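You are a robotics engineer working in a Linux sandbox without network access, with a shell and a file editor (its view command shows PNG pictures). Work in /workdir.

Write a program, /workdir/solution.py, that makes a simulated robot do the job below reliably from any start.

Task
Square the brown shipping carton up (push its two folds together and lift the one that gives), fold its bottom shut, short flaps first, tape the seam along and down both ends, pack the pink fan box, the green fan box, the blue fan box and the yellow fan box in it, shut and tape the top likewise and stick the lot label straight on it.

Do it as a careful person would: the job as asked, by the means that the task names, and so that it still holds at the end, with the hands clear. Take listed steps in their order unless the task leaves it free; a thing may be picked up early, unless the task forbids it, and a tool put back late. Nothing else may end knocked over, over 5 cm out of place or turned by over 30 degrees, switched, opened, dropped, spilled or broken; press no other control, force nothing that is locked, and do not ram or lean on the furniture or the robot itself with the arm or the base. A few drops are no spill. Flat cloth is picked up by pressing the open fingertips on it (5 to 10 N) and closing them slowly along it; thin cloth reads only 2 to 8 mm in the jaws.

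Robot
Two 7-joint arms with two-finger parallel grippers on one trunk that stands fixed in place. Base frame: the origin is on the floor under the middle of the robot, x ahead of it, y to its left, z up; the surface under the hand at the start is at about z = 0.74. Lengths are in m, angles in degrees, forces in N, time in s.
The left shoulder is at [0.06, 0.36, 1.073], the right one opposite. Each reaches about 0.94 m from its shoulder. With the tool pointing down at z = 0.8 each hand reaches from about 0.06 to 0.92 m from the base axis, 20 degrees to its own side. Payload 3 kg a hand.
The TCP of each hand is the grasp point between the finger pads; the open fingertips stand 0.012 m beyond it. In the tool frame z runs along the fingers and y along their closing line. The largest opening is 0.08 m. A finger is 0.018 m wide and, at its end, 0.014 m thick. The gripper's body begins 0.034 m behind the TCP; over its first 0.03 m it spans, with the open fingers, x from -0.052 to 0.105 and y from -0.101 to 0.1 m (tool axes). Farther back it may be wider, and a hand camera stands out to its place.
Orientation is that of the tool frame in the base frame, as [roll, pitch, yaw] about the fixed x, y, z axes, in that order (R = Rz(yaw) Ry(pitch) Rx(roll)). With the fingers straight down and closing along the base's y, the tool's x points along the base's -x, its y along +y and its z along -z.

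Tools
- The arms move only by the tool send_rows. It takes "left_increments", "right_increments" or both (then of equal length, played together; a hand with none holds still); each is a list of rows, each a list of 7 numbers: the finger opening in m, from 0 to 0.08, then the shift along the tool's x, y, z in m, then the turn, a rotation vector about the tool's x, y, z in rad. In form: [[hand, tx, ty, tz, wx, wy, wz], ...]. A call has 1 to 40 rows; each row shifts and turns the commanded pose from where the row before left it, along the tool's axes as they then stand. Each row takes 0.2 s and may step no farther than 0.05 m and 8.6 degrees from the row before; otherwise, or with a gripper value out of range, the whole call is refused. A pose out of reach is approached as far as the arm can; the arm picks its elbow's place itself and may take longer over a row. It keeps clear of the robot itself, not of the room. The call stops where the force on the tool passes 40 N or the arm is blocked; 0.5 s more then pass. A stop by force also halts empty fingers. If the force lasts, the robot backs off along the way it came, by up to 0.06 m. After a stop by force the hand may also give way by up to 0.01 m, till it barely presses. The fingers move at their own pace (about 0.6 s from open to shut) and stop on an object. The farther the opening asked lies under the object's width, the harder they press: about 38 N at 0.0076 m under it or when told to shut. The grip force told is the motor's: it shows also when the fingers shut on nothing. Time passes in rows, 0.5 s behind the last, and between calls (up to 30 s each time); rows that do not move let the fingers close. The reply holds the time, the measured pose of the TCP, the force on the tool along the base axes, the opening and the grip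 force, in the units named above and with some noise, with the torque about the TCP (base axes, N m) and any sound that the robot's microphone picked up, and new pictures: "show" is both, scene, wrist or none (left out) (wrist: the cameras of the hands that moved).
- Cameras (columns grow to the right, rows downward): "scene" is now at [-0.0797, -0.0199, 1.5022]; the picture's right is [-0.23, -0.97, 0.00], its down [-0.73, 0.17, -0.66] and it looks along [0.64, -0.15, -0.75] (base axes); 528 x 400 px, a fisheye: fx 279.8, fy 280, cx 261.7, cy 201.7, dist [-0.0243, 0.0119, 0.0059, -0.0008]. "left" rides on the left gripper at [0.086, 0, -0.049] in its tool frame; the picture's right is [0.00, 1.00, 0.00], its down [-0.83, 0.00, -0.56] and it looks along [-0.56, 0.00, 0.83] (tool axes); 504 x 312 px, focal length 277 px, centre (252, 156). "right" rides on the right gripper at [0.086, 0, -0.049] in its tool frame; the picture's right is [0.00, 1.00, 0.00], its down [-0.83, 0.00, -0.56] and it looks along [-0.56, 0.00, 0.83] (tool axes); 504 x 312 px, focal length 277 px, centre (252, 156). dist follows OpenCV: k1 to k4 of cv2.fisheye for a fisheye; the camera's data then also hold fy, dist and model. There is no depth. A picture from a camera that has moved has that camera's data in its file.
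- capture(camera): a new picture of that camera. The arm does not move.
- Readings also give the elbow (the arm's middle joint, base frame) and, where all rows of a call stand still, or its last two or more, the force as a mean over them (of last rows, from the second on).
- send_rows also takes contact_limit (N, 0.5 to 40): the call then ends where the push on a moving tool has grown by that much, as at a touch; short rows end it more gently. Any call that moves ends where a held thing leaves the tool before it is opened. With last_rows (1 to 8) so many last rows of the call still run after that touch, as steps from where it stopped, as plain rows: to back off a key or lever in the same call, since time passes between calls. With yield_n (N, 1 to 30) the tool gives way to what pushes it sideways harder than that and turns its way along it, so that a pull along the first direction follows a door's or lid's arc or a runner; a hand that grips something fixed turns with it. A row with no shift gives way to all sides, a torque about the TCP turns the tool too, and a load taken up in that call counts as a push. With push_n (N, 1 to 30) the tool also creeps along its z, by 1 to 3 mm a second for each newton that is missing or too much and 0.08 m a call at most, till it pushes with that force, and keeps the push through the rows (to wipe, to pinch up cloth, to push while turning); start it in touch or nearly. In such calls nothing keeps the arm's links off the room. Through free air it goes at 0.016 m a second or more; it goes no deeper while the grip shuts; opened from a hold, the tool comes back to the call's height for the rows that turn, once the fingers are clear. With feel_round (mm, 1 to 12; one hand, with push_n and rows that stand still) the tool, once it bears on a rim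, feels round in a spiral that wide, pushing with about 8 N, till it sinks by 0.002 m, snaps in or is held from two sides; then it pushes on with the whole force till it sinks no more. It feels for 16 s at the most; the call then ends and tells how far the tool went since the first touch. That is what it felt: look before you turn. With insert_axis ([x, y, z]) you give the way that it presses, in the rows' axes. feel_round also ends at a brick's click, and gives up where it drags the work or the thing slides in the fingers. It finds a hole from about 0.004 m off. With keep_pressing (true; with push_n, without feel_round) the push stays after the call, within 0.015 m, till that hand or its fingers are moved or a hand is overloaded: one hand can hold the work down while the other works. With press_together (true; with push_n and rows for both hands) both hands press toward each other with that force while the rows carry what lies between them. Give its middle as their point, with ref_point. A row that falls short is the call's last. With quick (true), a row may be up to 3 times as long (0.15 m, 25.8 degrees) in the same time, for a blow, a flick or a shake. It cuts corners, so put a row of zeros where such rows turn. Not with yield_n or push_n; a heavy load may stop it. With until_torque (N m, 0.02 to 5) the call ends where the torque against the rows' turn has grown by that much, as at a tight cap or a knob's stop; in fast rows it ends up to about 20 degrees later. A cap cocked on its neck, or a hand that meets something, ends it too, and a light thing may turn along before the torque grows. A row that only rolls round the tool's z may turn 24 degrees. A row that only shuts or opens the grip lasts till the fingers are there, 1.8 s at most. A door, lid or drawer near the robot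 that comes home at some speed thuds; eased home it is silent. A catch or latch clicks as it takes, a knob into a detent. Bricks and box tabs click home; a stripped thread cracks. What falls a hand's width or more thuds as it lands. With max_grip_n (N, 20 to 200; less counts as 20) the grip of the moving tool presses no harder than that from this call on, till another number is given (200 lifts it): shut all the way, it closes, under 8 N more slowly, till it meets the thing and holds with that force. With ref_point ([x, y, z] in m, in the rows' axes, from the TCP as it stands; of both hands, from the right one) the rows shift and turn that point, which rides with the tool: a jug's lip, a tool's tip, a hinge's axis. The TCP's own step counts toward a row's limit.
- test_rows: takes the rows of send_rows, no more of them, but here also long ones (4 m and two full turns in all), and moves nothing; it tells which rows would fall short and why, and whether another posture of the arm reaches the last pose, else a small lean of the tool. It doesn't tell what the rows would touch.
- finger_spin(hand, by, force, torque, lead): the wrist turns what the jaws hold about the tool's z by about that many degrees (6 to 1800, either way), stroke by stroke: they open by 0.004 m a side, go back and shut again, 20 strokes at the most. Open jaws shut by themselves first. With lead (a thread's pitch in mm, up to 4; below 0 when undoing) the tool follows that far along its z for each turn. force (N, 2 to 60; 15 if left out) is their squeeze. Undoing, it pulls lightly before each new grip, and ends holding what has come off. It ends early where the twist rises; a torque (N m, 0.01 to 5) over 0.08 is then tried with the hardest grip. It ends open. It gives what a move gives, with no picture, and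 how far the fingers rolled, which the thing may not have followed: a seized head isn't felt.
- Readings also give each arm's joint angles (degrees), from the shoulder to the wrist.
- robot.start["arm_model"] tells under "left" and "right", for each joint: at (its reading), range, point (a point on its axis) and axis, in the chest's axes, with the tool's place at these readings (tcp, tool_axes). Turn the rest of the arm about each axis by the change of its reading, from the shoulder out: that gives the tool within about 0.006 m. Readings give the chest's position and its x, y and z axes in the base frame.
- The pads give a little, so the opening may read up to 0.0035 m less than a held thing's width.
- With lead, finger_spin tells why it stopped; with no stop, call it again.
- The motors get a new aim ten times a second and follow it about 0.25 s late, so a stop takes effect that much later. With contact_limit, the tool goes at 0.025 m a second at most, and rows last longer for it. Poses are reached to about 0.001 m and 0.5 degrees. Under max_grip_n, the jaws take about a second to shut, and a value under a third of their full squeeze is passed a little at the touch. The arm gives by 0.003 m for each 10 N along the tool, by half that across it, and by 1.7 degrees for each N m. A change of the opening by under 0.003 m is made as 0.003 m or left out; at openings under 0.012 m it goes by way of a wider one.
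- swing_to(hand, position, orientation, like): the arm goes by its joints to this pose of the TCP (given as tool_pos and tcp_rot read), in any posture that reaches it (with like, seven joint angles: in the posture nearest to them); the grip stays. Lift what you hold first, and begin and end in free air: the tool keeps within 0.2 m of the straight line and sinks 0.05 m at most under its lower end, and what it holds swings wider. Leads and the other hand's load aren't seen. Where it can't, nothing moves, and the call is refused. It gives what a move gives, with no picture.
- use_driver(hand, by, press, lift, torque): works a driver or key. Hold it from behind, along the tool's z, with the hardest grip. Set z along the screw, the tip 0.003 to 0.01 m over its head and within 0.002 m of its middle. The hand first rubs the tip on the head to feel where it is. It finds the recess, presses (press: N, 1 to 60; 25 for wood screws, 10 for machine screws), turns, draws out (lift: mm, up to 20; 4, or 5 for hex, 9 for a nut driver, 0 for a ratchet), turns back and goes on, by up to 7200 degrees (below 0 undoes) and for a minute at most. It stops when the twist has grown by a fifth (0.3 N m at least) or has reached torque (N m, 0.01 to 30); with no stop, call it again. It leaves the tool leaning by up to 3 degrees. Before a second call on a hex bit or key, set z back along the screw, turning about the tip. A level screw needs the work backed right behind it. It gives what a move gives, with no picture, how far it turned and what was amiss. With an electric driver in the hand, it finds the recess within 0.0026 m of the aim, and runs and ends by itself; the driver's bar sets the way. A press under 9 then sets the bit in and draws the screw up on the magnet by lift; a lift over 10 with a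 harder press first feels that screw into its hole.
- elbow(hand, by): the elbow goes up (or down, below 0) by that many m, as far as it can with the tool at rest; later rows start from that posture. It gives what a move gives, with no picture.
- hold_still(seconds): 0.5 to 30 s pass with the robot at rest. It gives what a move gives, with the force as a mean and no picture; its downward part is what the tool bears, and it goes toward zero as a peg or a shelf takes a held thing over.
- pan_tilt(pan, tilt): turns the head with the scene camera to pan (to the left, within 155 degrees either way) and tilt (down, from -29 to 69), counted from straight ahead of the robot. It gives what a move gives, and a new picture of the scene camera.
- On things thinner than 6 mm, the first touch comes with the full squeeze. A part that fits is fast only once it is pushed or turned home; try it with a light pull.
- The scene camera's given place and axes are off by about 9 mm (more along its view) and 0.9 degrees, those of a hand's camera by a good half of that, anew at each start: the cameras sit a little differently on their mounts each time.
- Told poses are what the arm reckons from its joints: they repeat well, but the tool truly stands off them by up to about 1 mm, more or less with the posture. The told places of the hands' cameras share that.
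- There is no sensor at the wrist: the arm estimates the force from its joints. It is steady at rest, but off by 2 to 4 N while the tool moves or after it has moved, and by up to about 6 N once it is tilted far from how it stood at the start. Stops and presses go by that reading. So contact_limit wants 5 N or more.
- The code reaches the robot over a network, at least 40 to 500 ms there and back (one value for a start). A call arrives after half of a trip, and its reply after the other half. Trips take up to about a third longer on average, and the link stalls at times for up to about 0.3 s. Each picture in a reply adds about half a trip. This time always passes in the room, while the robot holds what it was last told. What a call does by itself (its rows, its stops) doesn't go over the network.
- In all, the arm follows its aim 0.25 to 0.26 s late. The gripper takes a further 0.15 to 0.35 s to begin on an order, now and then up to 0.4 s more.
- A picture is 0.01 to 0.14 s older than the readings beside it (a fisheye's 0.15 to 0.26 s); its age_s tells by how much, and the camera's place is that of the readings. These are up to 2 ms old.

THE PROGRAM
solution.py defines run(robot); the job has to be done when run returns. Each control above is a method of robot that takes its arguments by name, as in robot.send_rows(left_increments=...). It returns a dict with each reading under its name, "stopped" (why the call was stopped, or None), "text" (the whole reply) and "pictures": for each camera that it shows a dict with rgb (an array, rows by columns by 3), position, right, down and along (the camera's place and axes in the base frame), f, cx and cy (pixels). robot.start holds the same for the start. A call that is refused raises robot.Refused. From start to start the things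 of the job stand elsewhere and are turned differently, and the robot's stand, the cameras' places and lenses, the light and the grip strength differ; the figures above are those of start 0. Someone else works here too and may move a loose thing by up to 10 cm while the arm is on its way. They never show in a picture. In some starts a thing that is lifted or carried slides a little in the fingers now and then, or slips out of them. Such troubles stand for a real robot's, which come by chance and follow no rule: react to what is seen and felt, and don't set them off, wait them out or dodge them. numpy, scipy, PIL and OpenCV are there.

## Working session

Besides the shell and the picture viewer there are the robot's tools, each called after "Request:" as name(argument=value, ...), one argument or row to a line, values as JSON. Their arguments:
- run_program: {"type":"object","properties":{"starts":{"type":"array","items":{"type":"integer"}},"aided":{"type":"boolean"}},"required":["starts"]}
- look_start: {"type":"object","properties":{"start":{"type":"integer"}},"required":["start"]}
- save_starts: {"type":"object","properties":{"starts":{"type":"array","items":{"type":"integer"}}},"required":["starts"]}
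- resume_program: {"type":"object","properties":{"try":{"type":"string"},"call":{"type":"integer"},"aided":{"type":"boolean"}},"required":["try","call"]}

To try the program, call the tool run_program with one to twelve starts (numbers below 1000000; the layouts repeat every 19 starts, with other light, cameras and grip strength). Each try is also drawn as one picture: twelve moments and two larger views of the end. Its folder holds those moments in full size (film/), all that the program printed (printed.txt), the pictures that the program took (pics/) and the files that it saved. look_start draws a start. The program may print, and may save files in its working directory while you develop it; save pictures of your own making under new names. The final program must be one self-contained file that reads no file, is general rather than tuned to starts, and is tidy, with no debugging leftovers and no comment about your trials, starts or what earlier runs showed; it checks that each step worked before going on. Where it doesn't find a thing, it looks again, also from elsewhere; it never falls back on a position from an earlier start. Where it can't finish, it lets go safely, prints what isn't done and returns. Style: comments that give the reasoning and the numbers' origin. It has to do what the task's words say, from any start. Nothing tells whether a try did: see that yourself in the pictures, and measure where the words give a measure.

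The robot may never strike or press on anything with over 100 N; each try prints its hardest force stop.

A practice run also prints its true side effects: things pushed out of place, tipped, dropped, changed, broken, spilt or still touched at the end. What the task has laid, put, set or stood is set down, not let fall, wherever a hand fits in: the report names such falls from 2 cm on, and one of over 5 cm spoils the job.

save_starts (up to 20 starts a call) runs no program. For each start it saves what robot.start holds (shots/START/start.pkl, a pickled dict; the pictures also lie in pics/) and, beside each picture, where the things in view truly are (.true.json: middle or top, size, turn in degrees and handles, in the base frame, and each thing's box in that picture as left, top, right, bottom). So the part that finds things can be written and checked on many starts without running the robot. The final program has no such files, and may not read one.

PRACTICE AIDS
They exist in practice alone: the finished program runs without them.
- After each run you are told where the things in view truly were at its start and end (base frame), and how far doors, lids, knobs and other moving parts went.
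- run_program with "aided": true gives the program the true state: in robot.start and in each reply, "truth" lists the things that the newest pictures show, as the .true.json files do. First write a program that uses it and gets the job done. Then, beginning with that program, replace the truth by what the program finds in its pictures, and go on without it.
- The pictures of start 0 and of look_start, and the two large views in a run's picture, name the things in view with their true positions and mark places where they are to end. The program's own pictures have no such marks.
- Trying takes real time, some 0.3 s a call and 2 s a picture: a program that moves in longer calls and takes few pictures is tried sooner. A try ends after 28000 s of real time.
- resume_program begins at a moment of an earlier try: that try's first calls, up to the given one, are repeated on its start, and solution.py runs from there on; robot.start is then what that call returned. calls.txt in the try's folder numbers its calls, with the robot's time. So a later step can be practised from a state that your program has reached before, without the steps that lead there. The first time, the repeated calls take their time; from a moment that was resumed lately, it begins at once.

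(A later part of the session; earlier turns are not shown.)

```bash
cd /workdir && cat src/e_poses.py src/f_plan.py
```

```text
# ---------------------------------------------------------------- the hands' poses for each piece of work
# In these, `side` is +1 for the left hand or end and -1 for the right one. A finger's edge is 0.009 from its middle.

EDGE = 0.009
CLEAR_Z = 1.1  # hands swing about above the leaflet and the carton's tallest stance, both about 1.01
PARK = {"left": Pose(np.array([0.40, 0.40, 1.14]), down(-50)), "right": Pose(np.array([0.36, -0.58, 1.16]), down(40))}


def gaze(target, yaw, distance, lean=0):
    """Turns the hand's camera, which looks 34 degrees off the fingers, on a point."""
    R = down(yaw, lean)
    return Pose(target - distance * leaning(heading(yaw), 34 + lean) - R @ [0.086, 0, -0.049], R, 0.08)


def watching(side, spot, height=0.87):
    """Sees the carton, top and end wall, from beyond one end, and leaves the head its view."""
    return gaze(np.append(spot[:2], height), spot[2] + 90 + 90 * side, 0.42, 8)


def dragging(hand, point):
    """Shut fingers on a point, leaning away from the shoulder for more reach."""
    away = heading(bearing(point - SHOULDER[hand]))
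    return tip_at(point, frame(leaning(away, 20), away), 0.0, -EDGE)


def at_fold(side, spot, along, height, lean, flank):
    """A point of the fingers' flank (x, z in the tool's frame) at a fold of the carton; the hand leans to the left."""
    middle, e, f = axes(spot, height)
    R = frame(leaning(-e, lean), side * e)
    return Pose(middle + e * along - f * 0.015 - R @ [flank[0], 0, flank[1]], R, 0.04)


def raising(spot, angle, squeeze):
    """The right fold goes straight up till the end walls (0.17 long) stand at an angle; the left hand follows the other.

    From 40 degrees on the hands lean: the left one stays clear of its wall, the right one comes to rest on its edge.
    """
    lean = min(30, max(0, angle - 40))
    left = at_fold(1, spot, 0.204 - squeeze - 0.17 * (1 - cosd(angle)), 0.7415 + 0.018 * sind(0.8 * lean), 0.8 * lean,
                   (-EDGE, 0.012))
    return left, at_fold(-1, spot, squeeze - 0.2055, max(0.7535, 0.7475 + 0.17 * sind(angle)), lean, (-EDGE, 0))


RAISED_AT = -0.036  # how far along the flat carton's e the tube's lower wall then lies


def leaning_over(spot, angle, radius=0.1695):
    """The right hand on the tube's upper right edge, with the end walls at an angle; `spot` is that of the lower wall.

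    The fingers just touch at a radius of 0.1745 round the lower right edge; less presses the tube onto the table.
    """
    return at_fold(-1, spot, -0.12 - radius * cosd(angle - 4), TABLE + BOARD + radius * sind(angle - 4), 30, (0, 0))


def at_end(side, point, azimuth, roll, half, tilt=6):
    """Fingertips against an end wall, `half` from the middle. Rolling from -90 to 0 turns the near side up.

    The left hand lags by 15 degrees, which lifts the far end of its body over the label feeder.
    """
    e = heading(azimuth)
    up = rot(e, roll - 15 * (side > 0)) @ Z
    tilt *= cosd(roll)
    R = frame(-side * e * cosd(tilt) - up * sind(tilt), up)
    return tip_at(point + side * e * half + up * EDGE, R, 0.02, EDGE)


class Turn(NamedTuple):
    """A quarter turn: the grip (towards the robot, up) from the carton's middle, and how far beyond the work spot it lands."""
    before: Stance
    after: Stance
    grip: tuple
    beyond: float
    tilt: float  # the hands rise to this as they set the carton down, to keep the wrists off the table's things


TURNS = (Turn(TUBE, BOTTOM_UP, (0.02, 0.061), 0, 6), Turn(BOTTOM_UP, ON_SIDE, (0.02, 0.0235), 0.043, 6),
         Turn(ON_SIDE, UPRIGHT, (0.028, 0.058), 0, 25))
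TURN_Z = 1.02  # the carton's far corner swings 0.22 under the grip


def landing(turn, work):
    return np.append(work[:2] + axes(work)[2][:2] * turn.beyond, work[2])


def turn_grips(turn, start, goal):
    near, up = turn.grip
    return (axes(start, turn.before.height + up)[0] - axes(start)[2] * near,
            axes(goal, turn.after.height + near + 0.0005)[0] + axes(goal)[2] * up)


# Heights of the short flaps' hinges, of the long flaps' hinges and of the shut flaps' face.
LEVELS = {BOTTOM_UP: (0.923, 0.927, 0.929), UPRIGHT: (0.841, 0.843, 0.845)}
HINGE_ALONG, HINGE_ACROSS = 0.122, 0.087


def inside(spot, z, along, across=0.027, roll=0, opening=None):
    """Fingers down, closing along the seam. At 0.027 across, camera and body just fit between the long flaps."""
    middle, e, f = axes(spot, z)
    return Pose(middle + e * along + f * across, frame(leaning(e, roll), -f), opening)


def on_short_flap(side, spot, inward, height):
    """The back of the inner finger, 0.054 from the TCP, inside and above a short bottom flap's hinge."""
    return inside(spot, LEVELS[BOTTOM_UP][0] + height + 0.012, side * (HINGE_ALONG - inward + 0.054), opening=0.08)


def at_corner(side, spot, inward, height, across, roll, opening=0.08, far=False):
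    """From beyond an end, one finger on the short top flap (the near one, or the far one's pad), one by the far flap."""
    middle, e, f = axes(spot, LEVELS[UPRIGHT][0] + height)
    up = rot(e, roll) @ Z
    R = frame(-side * e * cosd(20) - up * sind(20), up)
    finger = (opening / 2 if far else -opening / 2 - 0.014) * np.sign(R[:, 1] @ f)
    return tip_at(middle + side * e * (HINGE_ALONG - inward) + f * across, R, opening, -EDGE, finger)


def on_long_flap(side, spot, stance, angle, radius=0.062, off=0.0):
    """Fingertips on a long flap that stands at an angle: the left hand has the near one, the right hand the far one.

    The hands lean apart as their fingertips come together.
    """
    middle, _, f = axes(spot, LEVELS[stance][1])
    inward = side * f
    tip = (middle - inward * HINGE_ACROSS + (inward * sind(angle) + Z * cosd(angle)) * radius
           + (Z * sind(angle) - inward * cosd(angle)) * (0.002 + off))
    return tip_at(tip, frame(leaning(inward, min(25, 5 + angle / 3)), -inward), 0.06, -EDGE if angle < 65 else EDGE)


def holding(spot, stance, height, along=-0.07, yaw=57):
    """The left hand astride the seam, a finger on each long flap, leaning out of the gun's way."""
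    middle, e, _ = axes(spot, LEVELS[stance][2] + height)
    away = -heading(spot[2] + yaw)
    return tip_at(middle + e * along, frame(leaning(away, 36), away), 0.08, -EDGE)


def standing_by(spot, stance):
    """Where the left hand waits while the gun passes."""
    return holding(spot, stance, 0.06, 0.05, 50).moved(-0.16 * axes(spot)[2])


# The jaws hold the gun's handle; a `hold` is the gun's pitch in them and the TCP's x and z in the gun's frame.
NOMINAL_HOLD = (66, -0.133, 0)
NOSE, ROLLER, ROLLER_RADIUS = np.array([0.1535, -0.017, -0.029]), np.array([0.1415, -0.0505, 0]), 0.012
TAPE_LEG = {BOTTOM_UP: 0.052, UPRIGHT: 0.045}  # how far down the ends; at the top the gun must stay off the table


def gun_holding(hold):
    return Pose(np.array([hold[1], -0.017, hold[2]]), rot(Y, -hold[0]) @ down(0), 0.0)


def pivoting(spot, hold, pitch):
    """The hand on the handle while the gun, nose on the table, is pitched up and turns in the loose jaws.

    The last third of the turn comes from leaning the hand instead, which saves reach.
    """
    turned, lean = rot(Z, spot[2]), max(0, pitch - 15) * 0.4
    nose = place(NOSE + Z * GUN_Z, spot)
    return Pose(nose + turned @ rot(Y, pitch - lean) @ (gun_holding(hold).position - NOSE), down(spot[2], lean), 0.0)


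def rolling(spot, stance, hold, along, height, pitch, normal=0, push=0):
    """The gun's roller at a place beside the carton, pressing with `push` on a face whose normal is given as an angle
    (0 left end, 90 top, 180 right end). The gun's nose points along e at a pitch of 0 and down at -90.
    """
    middle, e, f = axes(spot, LEVELS[stance][2] + height)
    roller, outward = middle + e * along, e * cosd(normal) + Z * sind(normal)
    gun, hand = rot(f, pitch) @ np.column_stack([e, Z, f]), gun_holding(hold)
    position = roller + gun @ (hand.position - ROLLER)
    # Measured give in m per N: the arm's, and mainly the wrist's, across the long lever of the gun.
    soft = np.cross(f, unit(roller - position))
    give = 0.0004 * Z * outward[2] + 0.0003 * outward + 0.0029 * soft * (soft @ outward)
    return Pose(position - push * give, gun @ hand.R, 0.0)


def gun_approach(spot, stance, hold):
    """From the right, over the raised flaps, to beside the left end. It starts nearer the robot, to stay in reach."""
    way = ((-0.27, 0.04, -55, 0.1), (-0.15, 0.08, -55, 0.06), (0, 0.08, -55, 0), (0.17, 0.075, -60, 0), (0.19, 0, -70, 0),
           (0.18, -TAPE_LEG[stance], -80, 0))
    return [rolling(spot, stance, hold, *key).moved(-nearer * axes(spot)[2]) for *key, nearer in way]


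# A `grip` on a fan box: camera at its tail (0) or head (180), TCP beyond its middle, lean, TCP's height.
PACKING_GRIPS = [(flip, 0.018, 0, 0.771) for flip in (0, 180)]
OTHER_GRIPS = [(flip, offset, lean, z) for lean in (0, 12, -12, 24, -24) for z in (0.771, 0.776)
               for offset in (0.016, -0.016, 0.034, -0.034) for flip in (0, 180)]


def on_box(spot, grip):
    flip, offset, lean, z = grip
    return Pose(np.append(spot[:2], z) + heading(spot[2] + flip) * offset, down(spot[2] + flip, lean), 0.066)


def box_holding(values):
    """The hand in a box's frame: the TCP beyond its middle, the TCP's height, and how far the box has tilted."""
    return on_box((0, 0, 0), (0, values[0], values[2], values[1]))


def with_label(tip, direction, slope, opening):
    """Fingers along a direction and sloping down, one above and one below the label; the camera is on their right."""
    return tip_at(tip, frame(leaning(direction, 90 - slope), np.cross(direction, Z)), opening)


def peeling(label, pulled, opening=0.0):
    """Pinches the label 0.015 in from its loose end and peels it at 50 degrees; `pulled` is below 0 on the way in."""
    middle, u, _ = axes(label, LABEL_Z + 0.006)
    way = u if pulled < 0 else u * (1 - cosd(50)) + Z * sind(50)
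    return with_label(middle - u * (LABEL_HALF[0] - 0.015) + way * pulled, u, 36 + min(6, max(0, pulled * 400)), opening)


LABEL_ACROSS = 0.043  # the middle of the far top flap, where the leaflet shows the label


def laying(spot, along, height, opening=0.0):
    middle, e, f = axes(spot, LEVELS[UPRIGHT][2] + height)
    return with_label(middle + f * LABEL_ACROSS + e * along, -e, 55, opening)


def dabbing(spot, along, height):
    middle, e, f = axes(spot, LEVELS[UPRIGHT][2] + height)
    return tip_at(middle + f * LABEL_ACROSS + e * along, frame(leaning(e, 25), -e), 0.03, EDGE)


# ---------------------------------------------------------------- planning where to work
# A `block` (spot, low corner, high corner) is something to keep clear of. A trial gives a score: 1 or more is at ease,
# 0 or less is impossible.

ROOM, MARGIN = 0.012, 8  # distance from things and from a joint's limit that count as at ease


def feeder_blocks(label):
    return [(label, (-0.028, -0.062, TABLE), (0.087, 0.062, LABEL_Z)), (label, (*-LABEL_HALF, 0.808), (*LABEL_HALF, LABEL_Z))]


def leaflet_blocks(leaflet):
    return [(leaflet, (0.026 * i, -0.21, TABLE), (0.2, 0.21, TABLE + 0.053 * (i + 1))) for i in range(5)]


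def gun_blocks(gun):
    return [(gun, (-0.153, -0.028, TABLE), (0, -0.004, 0.785)), (gun, (-0.02, -0.045, TABLE), (0.092, 0.066, 0.798)),
            (gun, (0.06, -0.064, TABLE), (0.156, 0.02, 0.798))]


def box_block(box):
    return box, (*-BOX_HALF[:2], TABLE), (*BOX_HALF[:2], TABLE + 2 * BOX_HALF[2])


def carton_block(spot, stance, top=None):
    if stance is None:
        return spot, (-FLAT_HALF_LENGTH, -FLAT_HALF_WIDTH, TABLE), (FLAT_HALF_LENGTH, FLAT_HALF_WIDTH, TABLE + 0.013)
    half_width = HALF_WALL + FLAP if stance.on_wall else HALF_WIDTH
    top = top or stance.height + (HALF_WIDTH if stance.on_wall else HALF_WALL + FLAP)
    return spot, (-HALF_LENGTH, -half_width, TABLE), (HALF_LENGTH, half_width, top)


def gap(spheres, blocks):
    least = 1.0
    for spot, low, high in blocks:
        local = (spheres[:, :3] - [spot[0], spot[1], 0]) @ rot(Z, spot[2])
        beyond = np.maximum(low - local, local - high)
        least = min(least, (np.linalg.norm(np.maximum(beyond, 0), axis=1) + np.minimum(beyond.max(1), 0) - spheres[:, 3]).min())
    return least


def rims(quads):
    """Points along the edges of quads, as spheres without size."""
    points = quads[:, :, None] + (np.roll(quads, -1, 1) - quads)[:, :, None] * np.arange(8)[:, None] / 8
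    return np.pad(points.reshape(-1, 3), ((0, 0), (0, 1)))


def filled(use):
    """The spheres that a use of space fills, and the ease of reaching it. A use is (hand, pose) or spheres."""
    if isinstance(use, np.ndarray):
        return use, 1
    hand, pose = use
    joints, margin = posture(hand, pose.position, pose.R)
    spheres = hand_spheres(pose.position, pose.R, 0.08 if pose.opening is None else pose.opening)
    return spheres if joints is None else np.concatenate([spheres, arm_spheres(hand, joints)]), margin / MARGIN


def trials(uses, blocks, room=ROOM):
    for use in uses:
        spheres, ease = filled(use)
        yield min(ease, gap(spheres, blocks) / room)


class NoRoom(Trouble):
    """No candidate passes its trials."""


def best_of(candidates, tried, what, least=0.0):
    """The first candidate that is at ease in all its trials, or else the one whose worst trial is best."""
    best, best_score = None, least
    for candidate in candidates:
        score = 1
        for trial in tried(candidate):
            score = min(score, trial)
            if score <= best_score:
                break
        else:
            best, best_score = candidate, score
            if score == 1:
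                break
    if best is None:
        raise NoRoom(f"there is no room for {what}")
    return best


def depth_on(table, point):
    """How far a point lies inside the table's front and left edges."""
    ahead, left, _ = (np.append(point[:2], 0) - axes(table)[0]) @ rot(Z, table[2])
    return min(ahead, -left)


def turn_uses(turn, start, goal, tilt):
    first, last = turn_grips(turn, start, goal)
    for hand, side in SIDE.items():
        for half in (0.118, 0.145):
            yield hand, at_end(side, last, goal[2], 0, half, tilt)
            yield hand, at_end(side, first, start[2], -90, half)
        yield hand, at_end(side, np.append(last[:2], CLEAR_Z), goal[2], 0, 0.19)
        yield hand, at_end(side, np.append(first[:2], CLEAR_Z), start[2], -90, 0.19)
    for stance, spot in ((turn.before, start), (turn.after, goal)):
        yield rims(made_up(stance, spot).quads())


def work_uses(work):
    """The outermost poses of all that is done at the work spot, but for the label."""
    for side in (-1, 1):
        yield "left", inside(work, 0.783, side * 0.027, roll=side * 13, opening=0.066)
        yield "left", inside(work, 0.88, side * 0.014, roll=side * 13, opening=0.066)
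    yield "left", inside(work, 1.0, 0)
    for turn, following in zip(TURNS[::-1], TURNS[-2::-1]):
        yield from turn_uses(turn, landing(following, work), landing(turn, work), turn.tilt)
    for hand, side in SIDE.items():
        yield hand, at_corner(side, work, 0.024, -0.008, 0.023, -43, 0.02)
        yield hand, at_corner(side, work, 0.024, 0.004, 0.045, -7, 0.064, True)
        yield hand, at_corner(side, work, -0.015, 0.05, 0.023, -25)
        yield hand, on_short_flap(side, work, -0.02, 0.17)
        for stance in LEVELS:
            yield hand, on_long_flap(side, work, stance, 0, off=0.02).moved(Z * 0.1)
            yield hand, on_long_flap(side, work, stance, 84, 0.047)
    for stance, leg in TAPE_LEG.items():
        for pose in (holding(work, stance, -0.014), holding(work, stance, -0.014, 0.02), standing_by(work, stance)):
            yield "left", pose
        for pose in gun_approach(work, stance, NOMINAL_HOLD):
            yield "right", pose
        for key in ((0.124, 0.012, -80), (-0.112, 0.012, -38), (-0.226, -leg, -38)):
            yield "right", rolling(work, stance, NOMINAL_HOLD, *key)


def nose_use(work):
    """The gun's nose where the top tape begins."""
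    middle, e, _ = axes(work, LEVELS[UPRIGHT][2] - TAPE_LEG[UPRIGHT])
    return np.array([(*(middle + e * 0.17 + Z * 0.02), 0.04), (*(middle + e * 0.22 + Z * 0.1), 0.056)])


def flat_rims(spot):
    return rims(place(FLAT_CARTON[[5, 17]], spot))


def squaring_uses(spot, work):
    yield flat_rims(spot)
    for angle, squeeze in ((72, 0.002), (0, -0.008)):
        yield from zip(HANDS, raising(spot, angle, squeeze))
    tube = shifted(spot, RAISED_AT)
    yield "right", leaning_over(tube, 135)
    yield from turn_uses(TURNS[0], tube, work, TURNS[0].tilt)
    leaning_tube = made_up(TUBE, shifted(tube, 0.075))
    leaning_tube.values[3] = -45
    yield rims(leaning_tube.quads())


def spots_near(spot, table, depths, lefts, headings, per_degree):
    """Spots at some depths on the table, the nearest to a wished one first."""
    spots = [np.array([table[0] + depth - (y - table[1]) * math.tan(math.radians(table[2])), y, angle])
             for depth in depths for y in lefts for angle in headings]
    return sorted(spots, key=lambda other: np.linalg.norm((other - spot) * [1, 1, per_degree]))


def plan_work(table, label, blocks):
    """Where the carton is folded, packed and taped. Turned a little to the right, both arms reach round it best."""
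    def tried(work):
        yield (depth_on(table, work) - 0.089) / 0.02
        yield gap(nose_use(work), feeder_blocks(label)) / ROOM
        yield from trials(work_uses(work), blocks)

    spots = spots_near((0.52, -0.2, 70), table, np.arange(0.11, 0.22, 0.02), np.arange(-0.26, -0.03, 0.02), range(65, 91, 5), 0.005)
    return best_of(spots, tried, "the work")


def drag_points(start, goal, share):
    """Where the two hands press on a carton that is dragged; they pass side by side half way."""
    spot = start + (goal - start) * share
    across = heading(80 + (goal[2] - start[2]) * (share - 0.5)) * 0.09
    return {hand: axes(spot)[0] + side * across for hand, side in SIDE.items()}


def plan_drag(start, goal, table, blocks):
    """The spots through which the flat carton is dragged: straight, or by way of one where it has room to turn."""
    leeway = min(ROOM, gap(flat_rims(start), blocks) - 0.002)

    def tried(way):
        for a, b in zip(way, way[1:]):
            for share in np.linspace(0.1, 1, 10):
                yield (gap(flat_rims(a + (b - a) * share), blocks) - leeway) / 0.002 + 1
                yield min(depth_on(table, point) for point in drag_points(a, b, share).values()) / 0.03

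    turning = [shifted((*start[:2], 0), x, y, start[2]) for x in np.arange(-0.16, 0.1, 0.02) for y in np.arange(-0.1, 0.11, 0.02)]
    turning.sort(key=lambda via: np.linalg.norm((via - start)[:2]) + np.linalg.norm((via - goal)[:2]))
    return best_of([[start, goal]] + [[start, via, goal] for via in turning], tried, "dragging the carton")


def plan_squaring(flat, work, table, blocks):
    """The spot nearest to the flat carton at which it can be squared up and then taken between the hands."""
    def tried(spot):
        yield (depth_on(table, spot) - 0.08) / 0.02
        yield from trials(squaring_uses(spot, work), blocks)

    spots = spots_near(flat, table, np.arange(0.1, 0.26, 0.02), np.arange(-0.36, 0, 0.02), range(65, 101, 5), 0.002)
    return best_of([flat, *spots] if 65 <= flat[2] <= 100 else spots, tried, "squaring the carton")


def plan_labelling(carton, label, table, blocks):
    """The spot nearest to the shut carton at which it leaves the hand room to come at the label."""
    def tried(spot):
        yield (depth_on(table, spot) - 0.085) / 0.02
        yield gap(rims(made_up(UPRIGHT, spot, (90,) * 4).quads()), blocks) / ROOM
        yield from trials([("left", peeling(label, pulled, 0.04)) for pulled in (-0.035, 0)], [carton_block(spot, UPRIGHT, 0.845)])
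        yield from trials([("left", laying(spot, 0.042, 0.18)), ("left", laying(spot, 0.032, 0.035)),
                           ("left", laying(spot, 0.09, 0.04)), ("right", dabbing(spot, -0.052, 0))], blocks)

    spots = spots_near(carton, table, np.arange(0.105, 0.24, 0.02), np.arange(-0.44, 0.2, 0.02), [carton[2]], 0)
    return best_of([carton, *spots], tried, "labelling the carton")


def grip_trials(box, grip, blocks):
    pose = on_box(box, grip)
    yield from trials([("left", pose), ("left", pose.raised(0.92))], blocks + [box_block(box)], 0.008)
    yield gap(rims(place(FAN_BOX, box) + Z * 0.05), blocks) / 0.002  # it may lie under the label


def plan_grip(box, grips, blocks):
    return best_of(grips, lambda grip: grip_trials(box, grip, blocks), "the fingers at a fan box", least=0.45)


def plan_slide(box, table, blocks):
    """For a box that the fingers cannot get round: a fingertip's pose on it, and a shift that brings it into the open."""
    leeway = min(0.004, gap(rims(place(FAN_BOX, box)), blocks) - 0.002)

    def tried(shift):
        for share in (1, 0.25, 0.5, 0.75):
            yield (gap(rims(place(FAN_BOX, box + shift * share)), blocks) - leeway) / 0.002 + 1
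        yield min(depth_on(table, corner) for corner in place(FAN_BOX[4], box + shift)) / 0.02
        yield max(min(grip_trials(box + shift, grip, blocks)) for grip in OTHER_GRIPS[:8])

    shift = best_of([heading(a) * way for way in (0.03, 0.05, 0.07, 0.1) for a in range(0, 360, 20)], tried, "sliding a fan box")
    poses = [tip_at(np.append(box[:2], 0.775), down(yaw, lean), 0.0) for lean in (0, 15) for yaw in range(0, 360, 30)]
    return best_of(poses, lambda pose: trials([("left", pose), ("left", pose.moved(shift))], blocks, 0.008), "a finger on a fan box"), shift


def plan_box_place(box, grip, taken, table, blocks):
    """A place for a box that is clear of the spheres `taken` and where it can be picked up for packing."""
    def tried(spot):
        yield min(depth_on(table, corner) for corner in place(FAN_BOX[4], spot)) / 0.02
        yield gap(taken, [box_block(spot)]) / 0.03
        yield gap(rims(place(FAN_BOX, spot)), blocks) / 0.045
        yield from grip_trials(spot, grip, blocks)
        yield from grip_trials(spot, PACKING_GRIPS[grip[0] // 180], blocks)

    spots = [np.array([x, y, angle + grip[0]]) for x in np.arange(0.36, 0.82, 0.03) for y in np.arange(-0.1, 0.5, 0.03)
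             for angle in (0, 90, -90, 180)]
    spots.sort(key=lambda spot: np.linalg.norm((spot - box)[:2]) + 0.0005 * abs(wrap(spot[2] - box[2])))
    return best_of(spots, tried, "a box")
```

```bash
cd /workdir && sed -n 1,330p src/g_job.py
```

```text
# ---------------------------------------------------------------- the job

GOOD_MATCH = 0.5  # a rightly placed shape finds edges under 0.7 to 1 of its outline, a wrong one under far less
OPEN, FOLDED, SHUT = (0, 0, 0, 0), (88, 50, 88, 50), (90, 90, 90, 90)
# Each hand sees its half of the table from three sides: the point looked at, and the headings.
VIEWS = {"left": ((0.54, 0.08, TABLE), (-170, -80, 30)), "right": ((0.54, -0.35, TABLE), (170, 80, -30))}


def apart(spot, other):
    """How far two spots differ; a turn counts as the way of a point 0.1 out."""
    return np.linalg.norm((spot - other)[:2]) + 0.1 * abs(math.radians(wrap(spot[2] - other[2])))


def aligned(spot, like):
    """The spot of a thing that looks the same from both ends, with the heading nearer to that of another."""
    return np.append(spot[:2], like[2] + wrap(spot[2] - like[2], 180))


def within_reach(hand, pose):
    """A pose in free air, drawn towards the shoulder till the arm reaches it at ease."""
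    inward = heading(bearing(SHOULDER[hand] - pose.position))
    poses = [pose.moved(inward * distance) for distance in np.arange(0, 0.25, 0.02)]
    return next((near for near in poses if posture(hand, near.position, near.R)[1] >= MARGIN), pose)


def both(make, *keys):
    """The two hands' paths through the poses `make(side, *key)`."""
    return {hand: [make(side, *key) for key in keys] for hand, side in SIDE.items()}


def found(thing):
    return thing.match > GOOD_MATCH and thing.evidence >= 12


class Job:
    def __init__(self, robot):
        self.rig = Rig(robot)
        self.table = self.carton = self.gun = self.label = self.leaflet = self.work = None  # spots
        self.boxes = {}  # the spots of the fan boxes that are still on the table
        self.stance, self.skew, self.flaps = None, 0, OPEN  # the flat carton has no stance

    # ------------------------------------------------------------ getting about

    def rise(self, *hands):
        low = {hand: within_reach(hand, self.rig.aim[hand].raised(CLEAR_Z))
               for hand in hands if self.rig.aim[hand].position[2] < CLEAR_Z - 0.005}
        if low:
            self.rig.move(**low)

    def fly(self, wrist=None, **paths):
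        """Up, through free air and down to the start of each hand's path, and along it.

        `wrist` is a wish for the angle of the last joint.
        """
        self.rise(*paths)
        for hand, path in paths.items():
            pose = path if isinstance(path, Pose) else path[0]
            options = postures(hand, pose.position, pose.R)
            if not options:
                raise Trouble(f"the {hand} arm cannot reach {pose.position.round(2)}")
            joints, _ = options[0] if wrist is None else min(options, key=lambda option: abs(option[0][6] - wrist))
            self.rig.swing(hand, within_reach(hand, pose.raised(max(CLEAR_Z, pose.position[2]))), joints)
        self.rig.move(**paths)

    def park(self, *hands):
        away = {hand: PARK[hand] for hand in hands if np.linalg.norm(self.rig.aim[hand].position - PARK[hand].position) > 0.005}
        if away:
            self.fly(**away)

    def let_go(self):
        """After trouble the hands draw back along their fingers and go to their parking places."""
        for hand in HANDS:
            with contextlib.suppress(Trouble):
                pose = self.rig.aim[hand] = self.rig.pose(hand)
                if pose.position[2] < CLEAR_Z - 0.005:
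                    self.rig.move(**{hand: pose.moved(Z * 0.01 - pose.R[:, 2] * 0.03)}, step=0.01, loose=True)
                    self.rise(hand)
        for hand in HANDS:
            with contextlib.suppress(Trouble):
                self.park(hand)

    # ------------------------------------------------------------ looking

    def outlooks(self):
        """Pictures of the table from one place after another, for as long as they are asked for."""
        self.park(*HANDS)
        yield self.rig.picture("scene")
        for hand, (target, yaws) in VIEWS.items():
            for yaw in yaws:
                self.fly(**{hand: gaze(np.array(target), yaw, 0.48)})
                yield self.rig.picture(hand)
            self.park(hand)

    def locate(self, what, finder, pictures=()):
        """Searches the whole table for a thing, in the given pictures and then in new ones."""
        for picture in itertools.chain(pictures, self.outlooks()):
            with contextlib.suppress(Trouble):
                thing = finder(picture, self.table)
                fit([thing], [picture])
                if found(thing):
                    self.park(*HANDS)
                    return thing
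        raise Trouble(f"{what} was not found")

    def locate_box(self, colour, pictures=()):
        return self.locate(f"the {colour} fan box", partial(find_box, colour), pictures)

    def refit(self, thing, *cameras, steps=(0.02, 0.02, 10)):
        """Fits a thing to new pictures. Someone may have moved it by 0.1 m, so the search starts all round."""
        self.pictures = [self.rig.picture(name) for name in cameras]
        shifts = (0, -0.04, 0.04, -0.08, 0.08)
        search(thing, self.pictures, [shifted(thing.spot, along, left) for along in shifts for left in shifts], steps)
        fit([thing], self.pictures)
        return found(thing)

    def survey(self):
        """Finds everything, and learns how the cameras sit on their mounts from seeing it all from many sides."""
        self.rig.call("pan_tilt", pan=-12, tilt=48)
        pictures = list(self.outlooks())
        self.table = find_table(pictures[0])
        carton = self.locate("the flat carton", find_flat_carton, pictures)
        gun, label = self.locate("the tape gun", find_gun, pictures), self.locate("the label", find_label, pictures)
        boxes = [self.locate_box(colour, pictures) for colour in BOX_COLOURS]
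        if crease_side(carton.spot, pictures[:1]) < 0:
            carton.values[2] += 180
        fit([carton, gun, label, *boxes], pictures, (0.03, 0.02, 0.008, 0.004), list(self.rig.cameras.values()))
        self.table = find_table(pictures[0])
        leaflet = find_leaflet(pictures[0], self.table)
        fit([leaflet], pictures[:1])
        self.carton, self.gun, self.label, self.leaflet = carton.spot, gun.spot, label.spot, leaflet.spot
        self.carton[2] = 85 + wrap(self.carton[2] - 85)
        self.boxes = {box.colour: box.spot for box in boxes}

    def carton_shape(self):
        if self.stance is None:
            return lying("card", FLAT_CARTON, self.carton)
        return made_up(self.stance, self.carton, self.flaps)

    def measure(self):
        """Looks at the carton with the head and from beyond both ends, and takes its spot, skew and flaps from that."""
        flat = self.stance is None
        for turn in (0, -30, 30):
            carton = self.carton_shape()
            self.fly(**{hand: watching(side, (*self.carton[:2], (85 if flat else self.carton[2]) + turn), 0.8 if flat else 0.87)
                        for hand, side in SIDE.items()})
            steps = (0.02, 0.02, 10) if flat else (0.02, 0.02, 10, 0 if self.stance.shut else 8, 20, 20, 20, 20)
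            if self.refit(carton, "scene", *HANDS, steps=steps):
                break
        else:
            if not flat:
                raise Trouble("the carton does not stand as it should")
            carton = self.locate("the flat carton", find_flat_carton)
        self.carton = aligned(carton.spot, self.carton)
        if not flat:
            self.skew, self.flaps = carton.values[3], carton.values[4:]

    def confirm(self):
        """A last look before the hands touch the carton."""
        carton = self.carton_shape()
        if self.refit(carton, "scene", *HANDS) and apart(carton.spot, self.carton) > 0.01:
            self.carton = carton.spot
            raise Trouble("the carton has been moved")

    # ------------------------------------------------------------ making room

    def fixed_blocks(self):
        """What has to stay where it is."""
        return feeder_blocks(self.label) + leaflet_blocks(self.leaflet) + gun_blocks(self.gun)

    def blocks_around(self, colour):
        """All that lies on the table but one box."""
        others = [box_block(spot) for other, spot in self.boxes.items() if other != colour]
        return self.fixed_blocks() + others + [carton_block(self.carton, self.stance)]

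    def pick_box(self, colour, choose):
        """Grips a fan box as `choose(spot)` says, looking at it from above and again just before the fingers go round it."""
        rig = self.rig
        for _ in range(6):
            grip = choose(self.boxes[colour])
            self.fly(left=on_box(self.boxes[colour], grip).raised(0.9))
            for z in (0.9, 0.815):
                spot = self.boxes[colour]
                rig.move(left=[on_box(spot, grip).raised(rig.aim["left"].position[2]), on_box(spot, grip).raised(z)])
                box = lying(colour, FAN_BOX, spot)
                seen = self.refit(box, "left")
                self.boxes[colour] = aligned((box if seen else self.locate_box(colour)).spot, spot)
                if not seen or apart(self.boxes[colour], spot) > 0.012:
                    break
            else:
                pose = on_box(self.boxes[colour], grip)
                with contextlib.suppress(Touched):
                    rig.move(left=[pose.raised(0.81), pose], step=0.005, contact_limit=10)
                    if 0.033 < rig.grip("left", 0, 20) < 0.049:  # the box is 0.045 wide, or 0.038 on its side
                        return grip
                    rig.grip("left", pose.opening)
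        raise Trouble(f"the {colour} fan box could not be picked up")

    def carry_box(self, pose):
        """Lifts the box to the pose's height and takes it there, turning the way that the wrist's last joint allows."""
        rig = self.rig
        start = rig.aim["left"].raised(max(pose.position[2], 0.87))
        rig.move(left=[rig.aim["left"].raised(min(0.87, start.position[2])), within_reach("left", start)], step=0.02)
        joints, _ = posture("left", pose.position, pose.R)
        if joints is None:
            raise Trouble(f"the left arm cannot reach {pose.position.round(2)}")
        change = joints - rig.joints("left")
        middle = between(rig.aim["left"], pose, 0.5)._replace(R=rot(Z, (change[6] - change[0] - change[2]) / 2) @ start.R)
        rig.move(left=[middle.opened(0), pose.opened(0)], step=0.03)
        if rig.opening("left") < 0.03:
            raise Dropped("the box has slipped out")

    def set_box_down(self, spot, grip):
        pose = on_box(spot, grip)
        self.carry_box(pose.raised(0.87))
        self.rig.move(left=pose.opened(0).raised(0.83))
        with contextlib.suppress(Touched):  # a box that has slid in the fingers meets the table sooner
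            self.rig.move(left=pose.opened(0), step=0.005, contact_limit=8)
        self.rig.grip("left", pose.opening)
        self.rise("left")

    def slide_box(self, colour):
        """Draws a box out of a tight place with a fingertip on its top."""
        pose, shift = plan_slide(self.boxes[colour], self.table, self.blocks_around(colour))
        self.fly(left=[pose.raised(0.9), pose.moved(Z * 0.02)])
        self.rig.move(left=[pose, pose.moved(shift), pose.moved(shift + Z * 0.02)], step=0.005)

    def move_box(self, colour, taken):
        """Works towards a box lying clear of the spheres `taken`, where it is easy to pick up for packing."""
        blocks, goals = self.blocks_around(colour), []

        def choose(spot):
            grip = plan_grip(spot, OTHER_GRIPS, blocks)
            goals.append(plan_box_place(spot, grip, taken, self.table, blocks))
            return grip

        try:
            grip = self.pick_box(colour, choose)
            self.set_box_down(goals[-1], grip)
        except NoRoom:
            self.slide_box(colour)
        except Dropped:
            print(f"The {colour} fan box slipped out of the fingers.")

    def locate_boxes(self):
        self.park(*HANDS)
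        scene = self.rig.picture("scene")
        self.boxes = {colour: self.locate_box(colour, [scene]).spot for colour in self.boxes}

    def clear_away(self, *uses):
        """Moves the boxes that are in the way of some uses of space, beginning with the outermost."""
        taken = np.concatenate([filled(use)[0] for use in uses])
        for _ in range(9):
            self.locate_boxes()
            in_the_way = [colour for colour, spot in self.boxes.items() if gap(taken, [box_block(spot)]) < ROOM]
            if not in_the_way:
                return
            self.move_box(max(in_the_way, key=lambda colour: self.boxes[colour][1]), taken)
        raise Trouble("the fan boxes could not be cleared away")

    def drag(self, goal, top):
        """Slides the carton to a spot, with both hands pressing on it down to a height."""
        def hands(*shares, z=top):
            return {hand: [dragging(hand, drag_points(self.carton, goal, share)[hand] + Z * z) for share in shares] for hand in HANDS}

        self.fly(**hands(0, z=top + 0.025))
        self.confirm()
        self.rig.move(**hands(0), step=0.004)
        self.rig.move(**hands(*np.linspace(0, 1, 2 + int(abs(goal[2] - self.carton[2]) / 5))[1:]), step=0.008)
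        self.rig.move(**hands(1, z=top + 0.025), step=0.01)
        self.carton = goal
        self.measure()

    def make_room(self):
        """Chooses where to work, clears that of boxes and brings the flat carton to where it can be squared up."""
        blocks = self.fixed_blocks()
        self.work = plan_work(self.table, self.label, blocks)
        for _ in range(5):
            goal = plan_squaring(self.carton, self.work, self.table, blocks)
            way = [goal] if apart(goal, self.carton) < 0.008 else plan_drag(self.carton, goal, self.table, blocks)
            swept = [flat_rims(a + (b - a) * share) for a, b in zip(way, way[1:]) for share in np.linspace(0.2, 1, 5)]
            self.clear_away(*swept, *squaring_uses(goal, self.work), *work_uses(self.work))
            if len(way) == 1:
                return
            self.drag(way[1], 0.7455)  # 0.003 to 0.007 into the card, which the arms' give makes 9 to 19 N
        raise Trouble("the flat carton could not be brought to a free place")

    # ------------------------------------------------------------ squaring and turning

    def square_up(self):
        if self.stance is None:
            self.make_room()
            self.raise_fold()
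            self.lean_over(80)
        for _ in range(3):
            if abs(self.skew) < 5:
                return
            if self.skew > 0:
                self.park("left")
                self.fly(right=leaning_over(self.carton, 80 - self.skew, 0.2145))
                self.rig.move(right=leaning_over(self.carton, 88 - self.skew), step=0.005)
                self.lean_over(100 - self.skew)
        raise Trouble("the carton does not stay square")

    def raise_fold(self):
        """Pushes the two folds together and lifts the right one, which gives."""
        rig = self.rig

        def folds(*keys, up=0.0):
            return {hand: [raising(self.carton, *key)[i].moved(Z * up) for key in keys] for i, hand in enumerate(HANDS)}

        self.fly(**folds((0, -0.012), up=0.1))
        rig.move(**folds((0, -0.008), up=0.025), step=0.02)
        self.confirm()
        rig.move(**folds((0, -0.008)), step=0.005)
        # 0.009 of squeeze from each side is about 23 N, enough to start the buckling; less holds the fold later.
        rig.move(**folds((0, 0.009)), step=0.002)
        rig.move(**folds((4, 0.009), (10, 0.009), (15, 0.006), (25, 0.004), (40, 0.003), (50, 0.002), (60, 0.002), (72, 0.002)),
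                 step=0.004)
        rig.move(right=rig.aim["right"].moved(-Z * 0.008), step=0.004)
        e = heading(self.carton[2])
        rig.move(left=[rig.aim["left"].moved(e * out + Z * up) for out, up in ((0.02, 0.005), (0.05, 0.1), (0.15, 0.25))], step=0.02)
        self.carton, self.stance = shifted(self.carton, RAISED_AT), TUBE

    def lean_over(self, angle):
        """The creases spring back by some 45 degrees, so the walls are held at 135 for a while."""
        self.rig.move(right=[leaning_over(self.carton, a) for a in np.linspace(angle, 135, 7)], step=0.005)
        self.rig.wait(6)
        self.rig.move(right=[leaning_over(self.carton, a, 0.1775) for a in np.linspace(135, 90, 6)]
```

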